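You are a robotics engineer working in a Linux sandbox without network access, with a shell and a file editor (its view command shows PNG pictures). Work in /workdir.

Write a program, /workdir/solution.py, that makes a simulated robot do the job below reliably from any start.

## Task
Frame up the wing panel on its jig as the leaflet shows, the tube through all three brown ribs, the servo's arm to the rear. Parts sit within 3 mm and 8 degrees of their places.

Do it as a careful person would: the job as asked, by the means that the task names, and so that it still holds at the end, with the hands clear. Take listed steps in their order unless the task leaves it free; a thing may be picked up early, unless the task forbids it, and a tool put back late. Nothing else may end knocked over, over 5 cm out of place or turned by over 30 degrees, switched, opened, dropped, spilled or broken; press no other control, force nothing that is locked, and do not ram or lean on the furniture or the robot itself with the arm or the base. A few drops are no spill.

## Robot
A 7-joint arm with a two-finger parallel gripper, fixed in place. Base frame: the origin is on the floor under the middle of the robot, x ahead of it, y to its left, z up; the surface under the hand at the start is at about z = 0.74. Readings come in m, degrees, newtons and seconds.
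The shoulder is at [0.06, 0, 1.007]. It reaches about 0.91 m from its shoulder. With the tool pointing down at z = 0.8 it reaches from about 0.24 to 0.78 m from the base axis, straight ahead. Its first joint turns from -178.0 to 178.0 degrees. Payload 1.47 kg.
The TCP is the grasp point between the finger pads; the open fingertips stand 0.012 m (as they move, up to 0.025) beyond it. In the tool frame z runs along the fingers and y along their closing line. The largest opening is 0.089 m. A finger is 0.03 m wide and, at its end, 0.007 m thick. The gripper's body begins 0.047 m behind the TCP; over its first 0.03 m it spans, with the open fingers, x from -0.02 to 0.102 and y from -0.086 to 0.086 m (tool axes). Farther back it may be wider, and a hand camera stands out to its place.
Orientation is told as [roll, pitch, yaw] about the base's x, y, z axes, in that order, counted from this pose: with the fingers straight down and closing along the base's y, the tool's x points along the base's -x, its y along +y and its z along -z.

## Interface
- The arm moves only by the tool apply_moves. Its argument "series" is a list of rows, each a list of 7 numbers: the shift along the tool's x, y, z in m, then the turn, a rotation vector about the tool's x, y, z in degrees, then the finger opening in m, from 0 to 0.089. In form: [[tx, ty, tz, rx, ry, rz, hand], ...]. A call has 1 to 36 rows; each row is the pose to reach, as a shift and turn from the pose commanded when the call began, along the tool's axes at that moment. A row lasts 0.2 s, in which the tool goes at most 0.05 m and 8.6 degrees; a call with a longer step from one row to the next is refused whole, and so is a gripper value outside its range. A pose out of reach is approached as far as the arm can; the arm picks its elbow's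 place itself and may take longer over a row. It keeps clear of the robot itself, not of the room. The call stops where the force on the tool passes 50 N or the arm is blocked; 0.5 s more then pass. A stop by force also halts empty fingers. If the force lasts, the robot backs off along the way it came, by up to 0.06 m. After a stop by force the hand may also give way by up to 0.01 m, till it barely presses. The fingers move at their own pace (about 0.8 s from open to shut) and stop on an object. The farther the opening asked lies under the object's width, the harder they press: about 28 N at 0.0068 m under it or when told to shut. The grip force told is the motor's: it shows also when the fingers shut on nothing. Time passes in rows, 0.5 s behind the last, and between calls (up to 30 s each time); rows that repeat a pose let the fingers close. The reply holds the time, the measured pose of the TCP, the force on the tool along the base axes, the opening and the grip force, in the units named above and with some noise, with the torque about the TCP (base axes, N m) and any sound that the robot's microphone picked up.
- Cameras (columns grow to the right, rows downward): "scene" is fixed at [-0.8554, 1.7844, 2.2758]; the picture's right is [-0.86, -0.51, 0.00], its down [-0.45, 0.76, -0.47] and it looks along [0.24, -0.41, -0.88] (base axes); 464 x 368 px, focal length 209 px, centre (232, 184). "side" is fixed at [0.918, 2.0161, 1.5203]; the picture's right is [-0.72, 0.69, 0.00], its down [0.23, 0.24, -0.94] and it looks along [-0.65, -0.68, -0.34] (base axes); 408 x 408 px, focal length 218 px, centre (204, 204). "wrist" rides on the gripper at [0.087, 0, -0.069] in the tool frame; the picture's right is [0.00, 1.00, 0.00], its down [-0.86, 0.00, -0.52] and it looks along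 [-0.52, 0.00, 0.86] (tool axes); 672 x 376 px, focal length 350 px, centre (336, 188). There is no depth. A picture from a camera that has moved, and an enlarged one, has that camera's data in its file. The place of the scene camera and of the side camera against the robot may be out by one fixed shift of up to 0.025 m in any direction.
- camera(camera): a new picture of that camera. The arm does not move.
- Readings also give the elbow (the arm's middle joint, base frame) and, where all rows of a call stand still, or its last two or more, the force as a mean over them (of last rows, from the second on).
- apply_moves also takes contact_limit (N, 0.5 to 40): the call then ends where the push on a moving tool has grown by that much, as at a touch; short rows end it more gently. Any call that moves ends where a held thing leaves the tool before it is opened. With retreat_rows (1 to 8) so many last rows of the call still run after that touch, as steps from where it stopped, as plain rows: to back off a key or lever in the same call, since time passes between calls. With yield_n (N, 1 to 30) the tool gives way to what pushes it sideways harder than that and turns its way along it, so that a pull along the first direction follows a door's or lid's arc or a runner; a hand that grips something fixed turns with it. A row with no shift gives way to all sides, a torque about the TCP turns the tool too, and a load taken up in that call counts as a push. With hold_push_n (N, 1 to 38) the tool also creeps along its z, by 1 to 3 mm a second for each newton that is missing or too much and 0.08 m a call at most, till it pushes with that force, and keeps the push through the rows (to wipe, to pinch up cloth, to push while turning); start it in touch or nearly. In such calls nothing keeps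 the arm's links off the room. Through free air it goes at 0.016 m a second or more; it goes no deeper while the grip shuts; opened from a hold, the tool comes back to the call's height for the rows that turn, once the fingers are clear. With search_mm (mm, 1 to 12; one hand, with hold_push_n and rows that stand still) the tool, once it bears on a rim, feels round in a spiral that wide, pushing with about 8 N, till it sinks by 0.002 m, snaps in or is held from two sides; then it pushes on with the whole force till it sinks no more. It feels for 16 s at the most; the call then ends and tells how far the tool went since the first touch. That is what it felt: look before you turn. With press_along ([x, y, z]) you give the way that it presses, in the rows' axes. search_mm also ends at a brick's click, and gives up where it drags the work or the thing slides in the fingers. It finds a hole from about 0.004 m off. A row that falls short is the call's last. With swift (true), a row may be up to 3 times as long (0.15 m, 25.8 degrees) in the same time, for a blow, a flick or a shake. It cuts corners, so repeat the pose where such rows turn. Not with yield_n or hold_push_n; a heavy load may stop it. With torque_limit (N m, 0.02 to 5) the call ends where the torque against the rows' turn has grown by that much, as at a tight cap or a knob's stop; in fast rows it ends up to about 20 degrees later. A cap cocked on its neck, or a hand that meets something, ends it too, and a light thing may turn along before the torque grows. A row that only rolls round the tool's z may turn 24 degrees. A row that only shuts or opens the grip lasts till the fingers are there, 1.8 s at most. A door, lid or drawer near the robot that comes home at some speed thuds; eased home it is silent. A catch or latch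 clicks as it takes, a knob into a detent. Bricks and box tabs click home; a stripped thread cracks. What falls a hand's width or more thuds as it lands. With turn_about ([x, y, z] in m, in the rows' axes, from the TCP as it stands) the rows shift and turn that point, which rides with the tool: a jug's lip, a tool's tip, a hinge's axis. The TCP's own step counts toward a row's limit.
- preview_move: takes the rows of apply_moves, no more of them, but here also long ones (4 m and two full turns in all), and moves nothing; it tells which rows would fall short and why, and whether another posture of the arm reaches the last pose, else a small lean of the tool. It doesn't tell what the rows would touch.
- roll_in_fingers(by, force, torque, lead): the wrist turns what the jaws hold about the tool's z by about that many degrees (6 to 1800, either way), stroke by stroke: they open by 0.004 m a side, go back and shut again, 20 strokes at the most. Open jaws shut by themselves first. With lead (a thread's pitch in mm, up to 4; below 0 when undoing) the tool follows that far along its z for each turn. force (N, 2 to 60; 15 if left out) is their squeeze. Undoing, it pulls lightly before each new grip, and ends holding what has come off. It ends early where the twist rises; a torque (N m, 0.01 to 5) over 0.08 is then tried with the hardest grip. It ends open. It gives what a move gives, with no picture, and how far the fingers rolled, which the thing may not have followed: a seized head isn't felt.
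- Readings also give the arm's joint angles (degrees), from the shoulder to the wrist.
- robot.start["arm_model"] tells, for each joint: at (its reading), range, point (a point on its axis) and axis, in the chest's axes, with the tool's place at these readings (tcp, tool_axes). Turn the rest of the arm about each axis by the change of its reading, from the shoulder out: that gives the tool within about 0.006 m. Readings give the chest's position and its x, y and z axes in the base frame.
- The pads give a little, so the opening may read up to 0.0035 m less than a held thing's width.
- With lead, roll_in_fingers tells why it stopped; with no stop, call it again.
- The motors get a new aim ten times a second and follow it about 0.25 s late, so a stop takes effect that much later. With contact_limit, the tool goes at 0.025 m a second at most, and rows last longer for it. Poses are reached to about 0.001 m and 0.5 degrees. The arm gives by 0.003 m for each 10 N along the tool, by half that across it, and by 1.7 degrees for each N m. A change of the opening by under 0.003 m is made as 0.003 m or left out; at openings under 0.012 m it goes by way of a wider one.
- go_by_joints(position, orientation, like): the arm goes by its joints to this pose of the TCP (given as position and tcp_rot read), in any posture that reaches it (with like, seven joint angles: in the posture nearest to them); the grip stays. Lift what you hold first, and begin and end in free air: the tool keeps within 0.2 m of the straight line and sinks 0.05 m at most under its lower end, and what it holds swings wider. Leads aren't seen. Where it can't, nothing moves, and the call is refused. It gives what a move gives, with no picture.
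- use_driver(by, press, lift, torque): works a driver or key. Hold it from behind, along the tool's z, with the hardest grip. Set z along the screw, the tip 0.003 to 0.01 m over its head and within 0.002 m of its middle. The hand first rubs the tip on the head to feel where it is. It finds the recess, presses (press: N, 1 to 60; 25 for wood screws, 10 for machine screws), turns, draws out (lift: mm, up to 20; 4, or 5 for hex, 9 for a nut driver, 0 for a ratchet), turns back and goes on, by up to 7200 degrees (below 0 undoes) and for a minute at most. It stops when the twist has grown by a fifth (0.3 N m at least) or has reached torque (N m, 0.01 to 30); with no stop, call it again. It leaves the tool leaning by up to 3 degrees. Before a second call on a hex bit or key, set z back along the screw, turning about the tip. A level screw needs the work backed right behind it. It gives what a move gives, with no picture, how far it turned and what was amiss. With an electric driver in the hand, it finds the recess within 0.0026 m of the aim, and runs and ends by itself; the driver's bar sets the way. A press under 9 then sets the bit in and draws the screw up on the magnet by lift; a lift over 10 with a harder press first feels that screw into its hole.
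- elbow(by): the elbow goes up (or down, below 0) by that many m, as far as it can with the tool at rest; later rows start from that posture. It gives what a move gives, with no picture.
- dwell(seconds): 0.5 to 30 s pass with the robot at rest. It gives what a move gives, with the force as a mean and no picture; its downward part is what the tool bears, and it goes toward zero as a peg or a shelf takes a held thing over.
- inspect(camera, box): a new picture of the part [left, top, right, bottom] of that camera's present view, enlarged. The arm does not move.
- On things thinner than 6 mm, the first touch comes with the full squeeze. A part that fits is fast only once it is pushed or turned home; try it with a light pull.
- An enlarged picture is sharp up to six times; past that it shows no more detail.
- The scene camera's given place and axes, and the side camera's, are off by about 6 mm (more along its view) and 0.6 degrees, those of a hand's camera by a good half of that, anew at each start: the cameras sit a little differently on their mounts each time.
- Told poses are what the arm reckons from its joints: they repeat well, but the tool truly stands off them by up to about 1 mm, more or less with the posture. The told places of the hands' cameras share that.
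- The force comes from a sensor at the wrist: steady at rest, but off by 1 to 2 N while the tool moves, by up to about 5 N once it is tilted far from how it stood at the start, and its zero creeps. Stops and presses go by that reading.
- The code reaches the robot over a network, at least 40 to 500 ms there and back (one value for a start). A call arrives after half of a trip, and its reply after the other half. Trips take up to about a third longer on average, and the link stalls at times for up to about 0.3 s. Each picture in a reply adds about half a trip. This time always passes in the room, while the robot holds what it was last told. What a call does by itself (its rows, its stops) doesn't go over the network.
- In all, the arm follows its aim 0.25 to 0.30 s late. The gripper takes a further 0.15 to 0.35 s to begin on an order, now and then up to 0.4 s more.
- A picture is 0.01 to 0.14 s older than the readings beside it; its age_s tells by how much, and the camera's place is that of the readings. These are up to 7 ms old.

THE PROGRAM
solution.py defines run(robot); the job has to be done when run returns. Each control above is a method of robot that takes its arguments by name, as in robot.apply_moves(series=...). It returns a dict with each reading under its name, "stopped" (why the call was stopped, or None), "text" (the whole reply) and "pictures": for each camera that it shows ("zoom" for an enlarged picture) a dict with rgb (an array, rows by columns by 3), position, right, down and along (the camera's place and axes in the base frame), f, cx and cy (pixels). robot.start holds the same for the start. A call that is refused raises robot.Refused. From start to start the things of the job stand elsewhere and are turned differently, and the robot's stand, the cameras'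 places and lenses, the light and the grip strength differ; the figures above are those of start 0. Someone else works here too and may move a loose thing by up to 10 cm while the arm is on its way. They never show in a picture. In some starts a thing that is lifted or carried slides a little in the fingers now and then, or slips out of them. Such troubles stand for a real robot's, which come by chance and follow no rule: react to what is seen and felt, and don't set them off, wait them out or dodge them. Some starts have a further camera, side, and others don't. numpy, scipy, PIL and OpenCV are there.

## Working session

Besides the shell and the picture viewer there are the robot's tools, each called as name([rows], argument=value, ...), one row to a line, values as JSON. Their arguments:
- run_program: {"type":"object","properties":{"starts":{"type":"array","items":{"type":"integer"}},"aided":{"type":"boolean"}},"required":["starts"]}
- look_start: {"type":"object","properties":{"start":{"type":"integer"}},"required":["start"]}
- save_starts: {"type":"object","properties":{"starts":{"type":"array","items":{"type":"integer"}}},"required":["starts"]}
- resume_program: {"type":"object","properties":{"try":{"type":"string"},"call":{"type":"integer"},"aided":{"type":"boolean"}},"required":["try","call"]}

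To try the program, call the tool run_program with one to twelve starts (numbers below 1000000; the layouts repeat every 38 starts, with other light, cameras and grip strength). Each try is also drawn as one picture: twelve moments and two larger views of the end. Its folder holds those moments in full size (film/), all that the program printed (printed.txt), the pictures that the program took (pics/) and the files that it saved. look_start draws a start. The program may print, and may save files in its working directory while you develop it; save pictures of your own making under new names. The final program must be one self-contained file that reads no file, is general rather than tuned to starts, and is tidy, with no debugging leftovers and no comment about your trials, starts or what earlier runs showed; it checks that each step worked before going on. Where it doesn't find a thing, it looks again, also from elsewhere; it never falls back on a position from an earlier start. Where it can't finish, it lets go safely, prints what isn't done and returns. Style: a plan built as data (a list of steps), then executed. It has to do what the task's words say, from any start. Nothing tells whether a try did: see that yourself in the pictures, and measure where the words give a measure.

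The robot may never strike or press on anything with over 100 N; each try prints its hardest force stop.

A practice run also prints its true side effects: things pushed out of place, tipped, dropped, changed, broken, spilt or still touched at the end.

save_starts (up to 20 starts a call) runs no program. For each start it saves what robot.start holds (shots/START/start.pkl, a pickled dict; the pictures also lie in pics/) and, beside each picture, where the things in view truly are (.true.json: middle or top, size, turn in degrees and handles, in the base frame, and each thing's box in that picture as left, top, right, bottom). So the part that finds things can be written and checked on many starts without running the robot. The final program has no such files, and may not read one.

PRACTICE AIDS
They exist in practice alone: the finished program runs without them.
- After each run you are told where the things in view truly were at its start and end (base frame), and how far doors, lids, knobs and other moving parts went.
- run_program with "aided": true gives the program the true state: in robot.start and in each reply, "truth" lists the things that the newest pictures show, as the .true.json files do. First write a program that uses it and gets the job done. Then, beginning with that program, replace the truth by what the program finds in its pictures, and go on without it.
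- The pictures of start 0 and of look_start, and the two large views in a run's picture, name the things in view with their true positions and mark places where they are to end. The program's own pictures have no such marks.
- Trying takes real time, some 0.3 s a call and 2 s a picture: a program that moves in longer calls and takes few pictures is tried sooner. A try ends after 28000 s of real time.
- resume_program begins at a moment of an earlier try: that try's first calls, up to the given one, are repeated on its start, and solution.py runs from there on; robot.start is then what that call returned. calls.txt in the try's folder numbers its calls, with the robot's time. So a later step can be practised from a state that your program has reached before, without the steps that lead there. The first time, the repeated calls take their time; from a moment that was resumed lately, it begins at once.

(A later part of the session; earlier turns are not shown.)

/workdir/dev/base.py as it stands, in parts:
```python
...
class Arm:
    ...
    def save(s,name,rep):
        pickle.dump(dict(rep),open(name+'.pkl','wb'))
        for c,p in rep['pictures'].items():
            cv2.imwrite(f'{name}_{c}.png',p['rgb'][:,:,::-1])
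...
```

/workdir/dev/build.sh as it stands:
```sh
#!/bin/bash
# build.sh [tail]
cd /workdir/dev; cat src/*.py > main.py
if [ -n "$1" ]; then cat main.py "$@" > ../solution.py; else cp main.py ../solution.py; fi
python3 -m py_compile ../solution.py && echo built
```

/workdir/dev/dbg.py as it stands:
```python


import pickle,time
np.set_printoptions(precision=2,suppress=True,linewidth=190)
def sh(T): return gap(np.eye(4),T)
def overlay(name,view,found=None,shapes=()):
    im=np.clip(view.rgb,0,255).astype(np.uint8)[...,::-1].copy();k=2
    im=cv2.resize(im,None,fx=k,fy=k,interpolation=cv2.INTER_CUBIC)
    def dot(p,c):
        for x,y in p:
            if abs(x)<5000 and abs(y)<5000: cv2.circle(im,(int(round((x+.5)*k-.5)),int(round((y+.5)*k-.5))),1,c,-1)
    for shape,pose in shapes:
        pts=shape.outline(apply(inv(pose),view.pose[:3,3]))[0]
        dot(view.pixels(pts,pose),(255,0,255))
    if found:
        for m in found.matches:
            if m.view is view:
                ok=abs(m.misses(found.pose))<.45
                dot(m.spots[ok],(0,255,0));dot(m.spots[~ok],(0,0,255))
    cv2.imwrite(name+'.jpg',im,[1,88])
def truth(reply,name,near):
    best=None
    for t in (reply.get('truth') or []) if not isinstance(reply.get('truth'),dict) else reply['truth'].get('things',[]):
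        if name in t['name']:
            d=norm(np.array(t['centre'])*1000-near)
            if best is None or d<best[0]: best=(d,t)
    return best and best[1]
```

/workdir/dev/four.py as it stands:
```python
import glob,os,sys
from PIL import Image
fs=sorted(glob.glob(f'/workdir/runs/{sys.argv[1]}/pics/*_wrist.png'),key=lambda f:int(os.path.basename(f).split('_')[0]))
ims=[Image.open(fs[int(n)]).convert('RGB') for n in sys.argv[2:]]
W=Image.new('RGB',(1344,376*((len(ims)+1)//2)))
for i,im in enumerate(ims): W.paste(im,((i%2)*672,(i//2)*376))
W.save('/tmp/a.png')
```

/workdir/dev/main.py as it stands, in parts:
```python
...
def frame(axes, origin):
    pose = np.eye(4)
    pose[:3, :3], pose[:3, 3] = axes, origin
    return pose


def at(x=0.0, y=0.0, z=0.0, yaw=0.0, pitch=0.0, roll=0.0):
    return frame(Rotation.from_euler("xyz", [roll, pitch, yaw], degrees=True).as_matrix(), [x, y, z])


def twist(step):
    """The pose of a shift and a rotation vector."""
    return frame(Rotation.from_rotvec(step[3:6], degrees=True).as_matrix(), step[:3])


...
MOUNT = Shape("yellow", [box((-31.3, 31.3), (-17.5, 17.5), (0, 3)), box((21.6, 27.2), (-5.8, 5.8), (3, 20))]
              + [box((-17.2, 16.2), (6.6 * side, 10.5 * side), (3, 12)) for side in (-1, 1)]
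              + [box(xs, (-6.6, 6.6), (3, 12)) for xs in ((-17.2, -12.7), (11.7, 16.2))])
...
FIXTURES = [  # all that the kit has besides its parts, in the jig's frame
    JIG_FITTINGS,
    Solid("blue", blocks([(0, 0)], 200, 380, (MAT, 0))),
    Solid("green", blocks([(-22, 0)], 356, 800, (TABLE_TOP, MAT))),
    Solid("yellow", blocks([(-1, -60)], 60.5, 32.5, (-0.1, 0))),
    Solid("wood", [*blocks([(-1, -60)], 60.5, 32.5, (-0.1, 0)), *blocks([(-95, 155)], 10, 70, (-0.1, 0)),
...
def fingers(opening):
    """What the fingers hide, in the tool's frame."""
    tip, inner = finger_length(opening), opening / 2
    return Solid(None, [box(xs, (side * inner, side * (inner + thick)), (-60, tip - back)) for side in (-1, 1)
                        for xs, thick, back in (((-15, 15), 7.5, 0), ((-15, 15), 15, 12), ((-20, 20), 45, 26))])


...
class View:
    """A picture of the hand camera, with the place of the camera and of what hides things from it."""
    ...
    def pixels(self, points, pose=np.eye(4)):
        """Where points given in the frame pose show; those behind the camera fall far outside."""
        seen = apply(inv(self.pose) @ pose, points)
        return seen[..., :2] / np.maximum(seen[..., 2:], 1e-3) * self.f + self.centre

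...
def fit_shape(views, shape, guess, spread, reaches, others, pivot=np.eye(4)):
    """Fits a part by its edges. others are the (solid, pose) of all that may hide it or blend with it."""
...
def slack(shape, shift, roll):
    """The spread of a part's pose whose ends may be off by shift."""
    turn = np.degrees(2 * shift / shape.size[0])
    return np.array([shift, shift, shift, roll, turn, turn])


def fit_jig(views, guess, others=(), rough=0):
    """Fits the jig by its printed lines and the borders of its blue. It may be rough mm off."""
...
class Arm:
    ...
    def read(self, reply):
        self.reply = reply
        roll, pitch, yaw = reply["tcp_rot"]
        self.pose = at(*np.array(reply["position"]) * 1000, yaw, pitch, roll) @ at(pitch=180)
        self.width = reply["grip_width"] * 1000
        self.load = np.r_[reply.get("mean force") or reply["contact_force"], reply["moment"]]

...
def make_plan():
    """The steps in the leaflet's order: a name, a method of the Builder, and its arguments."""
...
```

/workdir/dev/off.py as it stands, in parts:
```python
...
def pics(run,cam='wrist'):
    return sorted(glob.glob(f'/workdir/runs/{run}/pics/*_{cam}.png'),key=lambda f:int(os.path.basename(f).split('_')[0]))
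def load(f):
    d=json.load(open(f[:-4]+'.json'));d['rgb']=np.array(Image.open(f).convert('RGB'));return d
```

```bash
cd /workdir; awk '/toppled tall/{f=1} /DONE tall/{f=0} f' runs/028_start6/log.txt | grep -v 'fit\[search' | sed 's/  */ /g' | cut -c1-130 | head -50;  awk '/toppled pale/{f=1} f' runs/028_start6/log.txt | grep -v 'fit\[search' | sed 's/  */ /g' | cut -c1-130 | grep -v '^ part  *\[' | head -60
```

```text
toppled tall spar 1 [ 0. -10. 0. 0. 0. -50.]
 fit[measure] n21 0.47 246 [ 3.65 1.41 2.16 34.28 -0.17 -0.37] 
 fit[measure] n29 0.74 465 [ 3.81 0.99 -0.32 -0.27 0.06 0.09] 
 AT tall spar t 139 err 32.1 [-39.2 16.31 0.37 -77.51 0.1 -50.39] 
 GRASP [-20. 4.5 8. ] yaw 0 (0, np.float64(27.0))
 fit[take] n30 0.99 296 [ 0. -0. 0.18 0. -0.03 -0. ] 
 tips c [-45.17 36.51 3.28] F [-0.1 -0.1 0. 0.01 -0.02 -0.01] w 27.2 
 tips c [-45.6 37.42 -0.12] F [-0.7 -0.1 0.5 -0.01 -0.05 -0.01] w 27.2 stopped in row 5: the force on the tool changed by as much 
 part c [ -19.7 -233.77 2.75] F [-0.06 -0.09 -0.11 -0.01 -0.02 0. ] w 16.0 
 part [ -19.59 -233.67 0.75] F [-0.21 0.04 0.45 -0.04 -0.04 -0.01] w 16.0 
 part [ -20.39 -234.27 -1.35] F [ 0.13 0.04 0.2 -0.05 0.01 -0.01] w 16.0 
 part [ -19.79 -232.87 -3.55] F [ 0.12 -0.08 0.02 -0.03 -0.05 0. ] w 16.0 
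 part [ -19.25 -233.97 -4.02] F [ 0.08 0.16 2.21 -0.02 -0.22 -0.02] w 16.0 
 part [ -19.45 -233.97 -4.02] F [ 0.55 0.72 4.21 -0.02 -0.17 -0.01] w 16.0 
 part [ -19.41 -234.11 -3.97] F [ 1.09 -0.23 5.08 -0.02 -0.02 -0.07] w 16.0 
 part [ -19.41 -234.07 -3.98] F [-0.28 0.22 3.06 -0.02 -0.01 -0.04] w 16.0 
 part [ -19.59 -233.07 -4.15] F [-0.09 -0.11 1.26 -0.06 -0.09 0.01] w 16.0 
 SINK -3.5
 tips c [ -39.73 -225.61 -12.11] F [-0.46 0.12 0.33 0.02 -0.04 0. ] w 18.7 stopped in row 6: the force on the tool changed by as m
 tips c [ -40.34 -235.87 -11.22] F [ 0.06 1.48 -0.2 0.1 -0.05 0. ] w 18.7 
 tips c [ -39.39 -228.81 -11.53] F [-0.15 -0.33 -0.02 0. -0.03 0.03] w 19.7 
 tips c [ -39.74 -234.81 -12.12] F [-0.28 0.14 0.25 0. -0.04 0. ] w 19.0 
 fit[measure] n34 0.49 228 [-0.09 4.16 5.27 42.36 -0.65 2.88] 
 fit[measure] n42 0.70 322 [ 0.41 -0.69 0.19 0.27 0.03 0.07] 
 AT tall spar t 240 err 243.0 [ -68.49 -248.15 -8.6 -78.64 -1.54 2.4 ] 
tall spar: it has fallen over
 fit[measure] n46 0.72 332 [ 0.21 1.26 -0.17 -0.19 -0.01 -0.11] 
 AT tall spar t 256 err 243.1 [ -67.82 -248.34 -8.88 -78.91 -1.54 2.38] 
 fit[measure] n54 0.87 367 [ 2.01 -0.27 -0.16 -0.38 0.05 -0.01] 
 fit[measure] n54 0.80 360 [ 2.25 1.18 -0.24 0.62 -0.03 0.05] 
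 GRASP [20. 4.5 8. ] yaw 0 (0, np.float64(27.0))
 fit[take] n55 0.99 306 [ 0. -0. 0.31 0. -0.06 0. ] 
 tips c [ 46.39 -235.23 -3.39] F [0.2 0.2 0.2 0. 0.05 0. ] w 27.2 
 tips c [ 46.49 -235.18 -7.89] F [ 0.4 0.5 2. -0.1 0.04 -0.01] w 27.2 
 part c [ -19.69 -233.79 2.16] F [ 0.05 -0.03 -0.19 -0.02 0.02 0. ] w 16.0 
 part [ -19.59 -233.89 0.26] F [-0.22 -0.2 -0.16 0.03 -0.05 0. ] w 16.0 
 part [ -19.69 -233.79 -1.74] F [-0.25 -0.13 -0.07 0.01 -0.02 0.01] w 16.0 
 part [ -19.68 -233.79 -3.84] F [ 0.15 -0.07 0.15 0. 0.04 0. ] w 16.0 
 part [ -19.46 -233.59 -3.96] F [ 0.04 -0.76 2.88 -0.01 -0.03 -0.04] w 16.0 
 part [ -19.65 -233.49 -4.07] F [-0.36 0.72 5.57 0.09 0.13 -0.01] w 16.0 
 part [ -20.35 -233.39 -3.97] F [ 0.05 -0.06 1.61 0.03 -0.05 0. ] w 16.0 
 SINK -3.6
 tips c [ 0.32 -225.65 -11.97] F [-0.09 0.47 0.25 -0.07 -0.02 0. ] w 19.0 stopped in row 5: the force on the tool changed by as mu
 tips c [ -0.3 -235.55 -11.07] F [0.19 0.65 0.06 0. 0.03 0.02] w 18.7 
 tips c [ 0.61 -228.75 -11.87] F [-0.1 0.22 -0.01 -0.04 -0.04 0. ] w 19.0 
 tips c [ 0.41 -234.85 -11.57] F [-0.05 0.19 0.03 -0.03 -0.03 0. ] w 18.7 
 fit[measure] n59 0.98 499 [ 0.31 -0.99 -0.23 0.22 -0.17 0.21] 
 AT tall spar t 344 err 237.4 [ -19.37 -236.46 -11.81 0.24 -0.13 0.16] 
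 GRASP [-20. 0. 3.] yaw 0 (0, 14)
 fit[take] n60 0.98 506 [ 0. -0.07 0.01 0.02 0. -0.02] 
toppled pale rib at -160 mm 1 [-4. 60. 16. 0. 0. 10.]
 fit[measure] n80 0.99 131 [-1.09 0.26 -2.17 19.91 2.92 -0.53] 
 AT pale rib at -160 mm t 564 err 215.9 [-4.82 59.54 13.9 19.92 3.04 9.96] 
 GRASP [3. 0. 8.] yaw 0 (0, 14)
 fit[take] n81 1.00 124 [ 0.38 -0.06 0.02 0. 0.04 0.13] 
 tips c [ 0.08 55.82 26.78] F [ 0. -0.4 -0.2 0.06 0.02 0.02] w 14.3 
 tips c [-1.26 58.96 19.72] F [-0.4 -0.1 -0.3 0.01 -0.04 -0.03] w 14.3 
 fit[sight] n82 1.00 57 [ 0. -0.83 -0. 0. 0. 0.19] 
 jig[sight] 0.97 302 [-0.48 0.5 -0.36 0.08 -0.04 0. ]
 part c [ -4.01 -159.56 18.53] F [ 0.17 -0.19 -0.06 0.02 0.08 0. ] w 3.1 
 part c [ -4.38 -159.94 16.36] F [ 0.14 -0.06 -0.18 0.02 0.03 0.02] w 3.1 
 SINK 8.3
 RUB caught
 fit[measure] n84 0.94 120 [ 0.17 -1.58 6.98 -0.93 1.47 -0.07] 
 AT pale rib at -160 mm t 656 err 7.0 [ -3.54 -161.64 6.83 -0.85 1.46 -0.06] [ 0.46 -1.64 6.83 -0.85 1.46 -0.05]
 GRASP [3. 0. 8.] yaw 0 (0, 14)
 fit[take] n85 0.88 84 [ 0.21 0.2 0. -0.01 -0. 0.01] 
 tips c [ -0.19 -160.67 19.83] F [ 0.2 -0.1 0. 0. 0.02 0. ] w 15.0 
 tips c [ -1.77 -161.28 13.23] F [ 0. -0.4 0.1 0.05 -0.01 0. ] w 15.0 
 part c [ -4.33 -159.61 8.72] F [ 0.15 -0.11 0. 0.04 0.01 -0.01] w 3.1 
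 SINK 7.4
 RUB caught
 fit[measure] n87 0.95 123 [-0.95 -1.67 5.33 -1.32 4.92 0.53] 
 AT pale rib at -160 mm t 730 err 5.5 [ -3.79 -160.67 5.4 -0.04 4.75 0.44] [ 0.21 -0.67 5.4 -0.05 4.75 0.44]
 GRASP [3. 0. 8.] yaw 0 (0, 14)
 fit[take] n88 0.95 86 [-0.24 0.01 0. -0. -0. 0.05] 
 tips c [ -1.15 -160.64 17.01] F [ 0.2 0. -0.4 0. 0.02 0. ] w 15.0 
 tips c [ -1.14 -160.93 12.81] F [-0.2 -0.1 -0.1 0.02 -0.03 0.01] w 15.0 
 part c [ -5.26 -160.4 6.52] F [ 0.25 0.18 -0.41 0.02 0.04 0. ] w 3.1 
 SINK 7.2
 RUB caught
 fit[measure] n90 0.92 119 [ 0.12 -1.72 6.41 -0.4 5.29 0.42] 
 AT pale rib at -160 mm t 811 err 5.4 [ -3.95 -160.7 5.34 -0.08 4.78 0.58] [ 0.05 -0.7 5.34 -0.11 4.77 0.58]
FAILED pale rib at -160 mm it does not sit in its place
```

```bash
cd /workdir; cat dev/off.py; python3 dev/four.py 028_start0 26 27 28 29 30 31
```

```text
import json,glob,os,sys
from PIL import Image
exec(open('/workdir/dev/main.py').read());exec(open('/workdir/dev/dbg.py').read())
def pics(run,cam='wrist'):
    return sorted(glob.glob(f'/workdir/runs/{run}/pics/*_{cam}.png'),key=lambda f:int(os.path.basename(f).split('_')[0]))
def load(f):
    d=json.load(open(f[:-4]+'.json'));d['rgb']=np.array(Image.open(f).convert('RGB'));return d
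```

View /tmp/a.png

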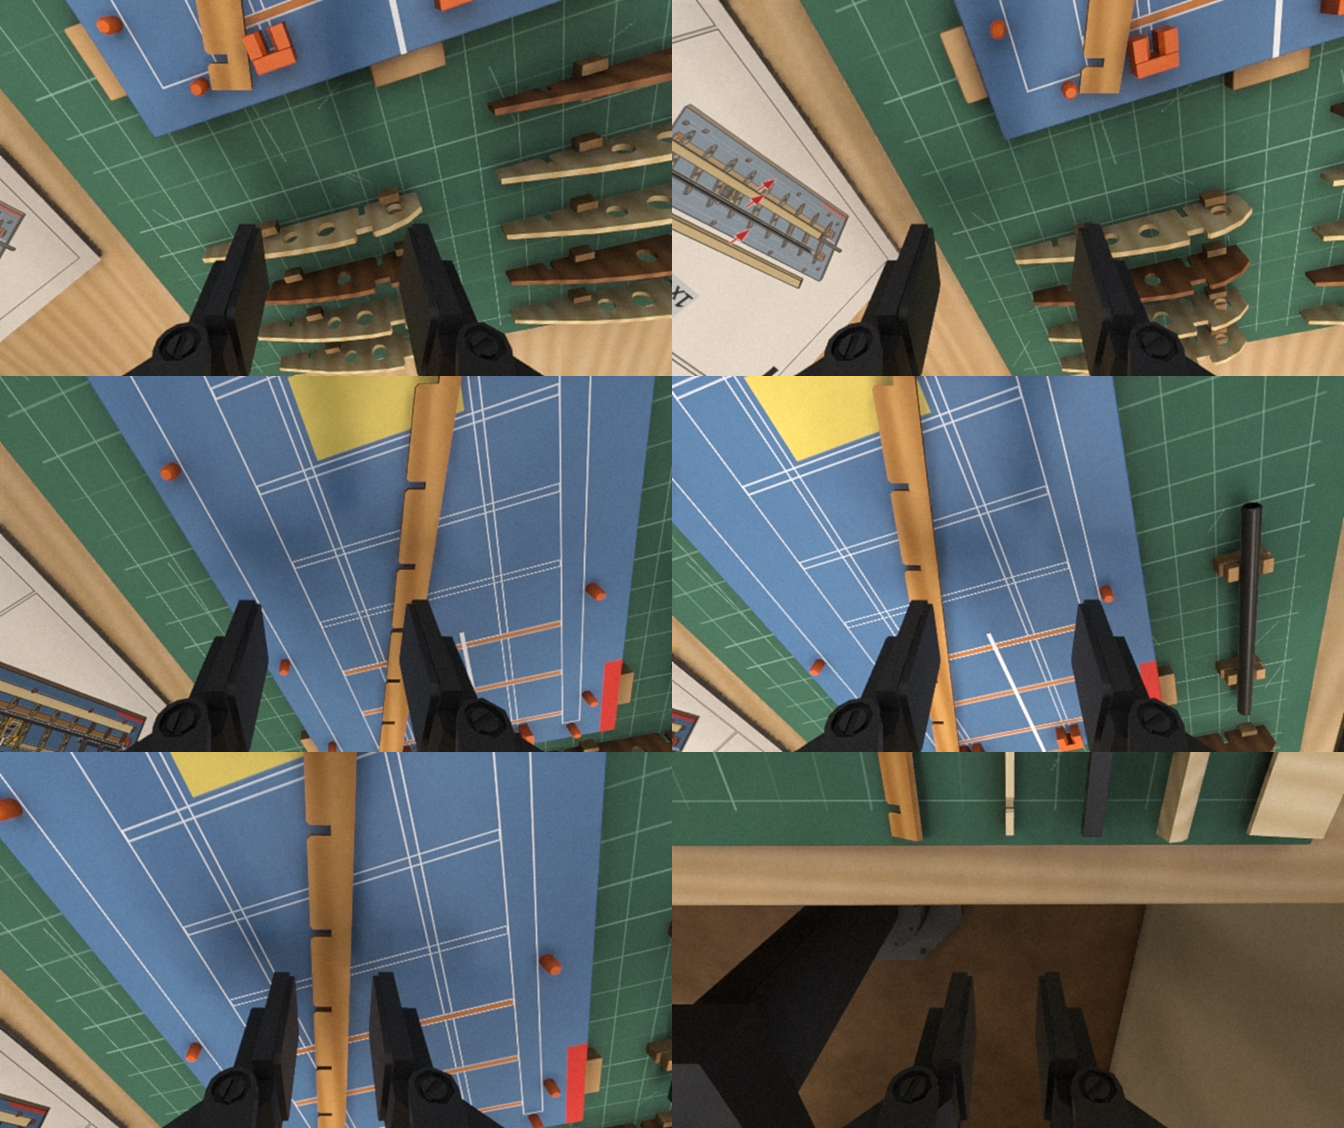

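```bash
cd /workdir/dev; cat >> off.py <<'EOF'
import re
class Off:
    def __init__(s,run):
        s.run=run;s.files=pics(run)
        l=[l for l in open(f'/workdir/runs/{run}/log.txt') if l.startswith('JIG')][0]
        n=np.array([float(x) for x in re.findall(r'-?\d+\.?\d*',l)])
        s.jig,s.mounting,s.balance=twist(n[:6]),twist(n[6:12]),n[12:]
        s.seat=frame(Rotation.from_matrix(np.transpose([(0,1,0),(-0.857,0,-0.515),(-0.515,0,0.857)])).as_matrix(),(87,0,-69))
    def view(s,n,width=14):
        v=View(load(s.files[n]),s.balance,s.mounting);v.tool=v.told@inv(s.seat);v.screens=[(fingers(width),v.tool)];return v
def built(jig,upto):
    parts=[a[0] for _,_,a in make_plan() if a]
    o=[(f,jig) for f in FIXTURES]
    for p in parts:
        if p.name==upto: break
        o+=[(c,jig@(p.place if p.base is None else p.base.place@p.place)) for c in p.shape.coats]
    return o
EOF
cat > g1.py <<'EOF'
exec(open('/workdir/dev/off.py').read())
o=Off('028_start201');vs=[o.view(n,12.5) for n in (125,126)]
oth=built(o.jig,'servo mount')
f=fit_shape(vs,MOUNT,o.jig@at(-1,-60.5),slack(MOUNT,2.5,4),(4,2,1,.7),oth,at(*MOUNT.middle))
j=fit_jig(vs,o.jig,[*oth,(MOUNT,f.pose)])
print(f.share,f.count,sh(inv(o.jig)@f.pose),sh(inv(o.jig)@j.pose),j.share,j.count)
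for i,v in enumerate(vs): overlay(f'/tmp/o{i}',v,f)
ims=[]
for i,v in enumerate(vs):
    c=(v.pixels((0,0,5),f.pose)*2).astype(int);im=Image.open(f'/tmp/o{i}.jpg').crop((c[0]-150,c[1]-190,c[0]+150,c[1]+190)).resize((600,760));ims.append(im)
W=Image.new('RGB',(1200,760));[W.paste(im,(600*i,0)) for i,im in enumerate(ims)];W.save('/tmp/a.png')
EOF
./build.sh; python3 g1.py
```

```text
built
0.7423312883435583 121 [  0.01 -62.56   1.17  -0.61  -0.24   0.1 ] [ 0.15 -0.17  0.33  0.01 -0.03  0.06] 0.925 259
```

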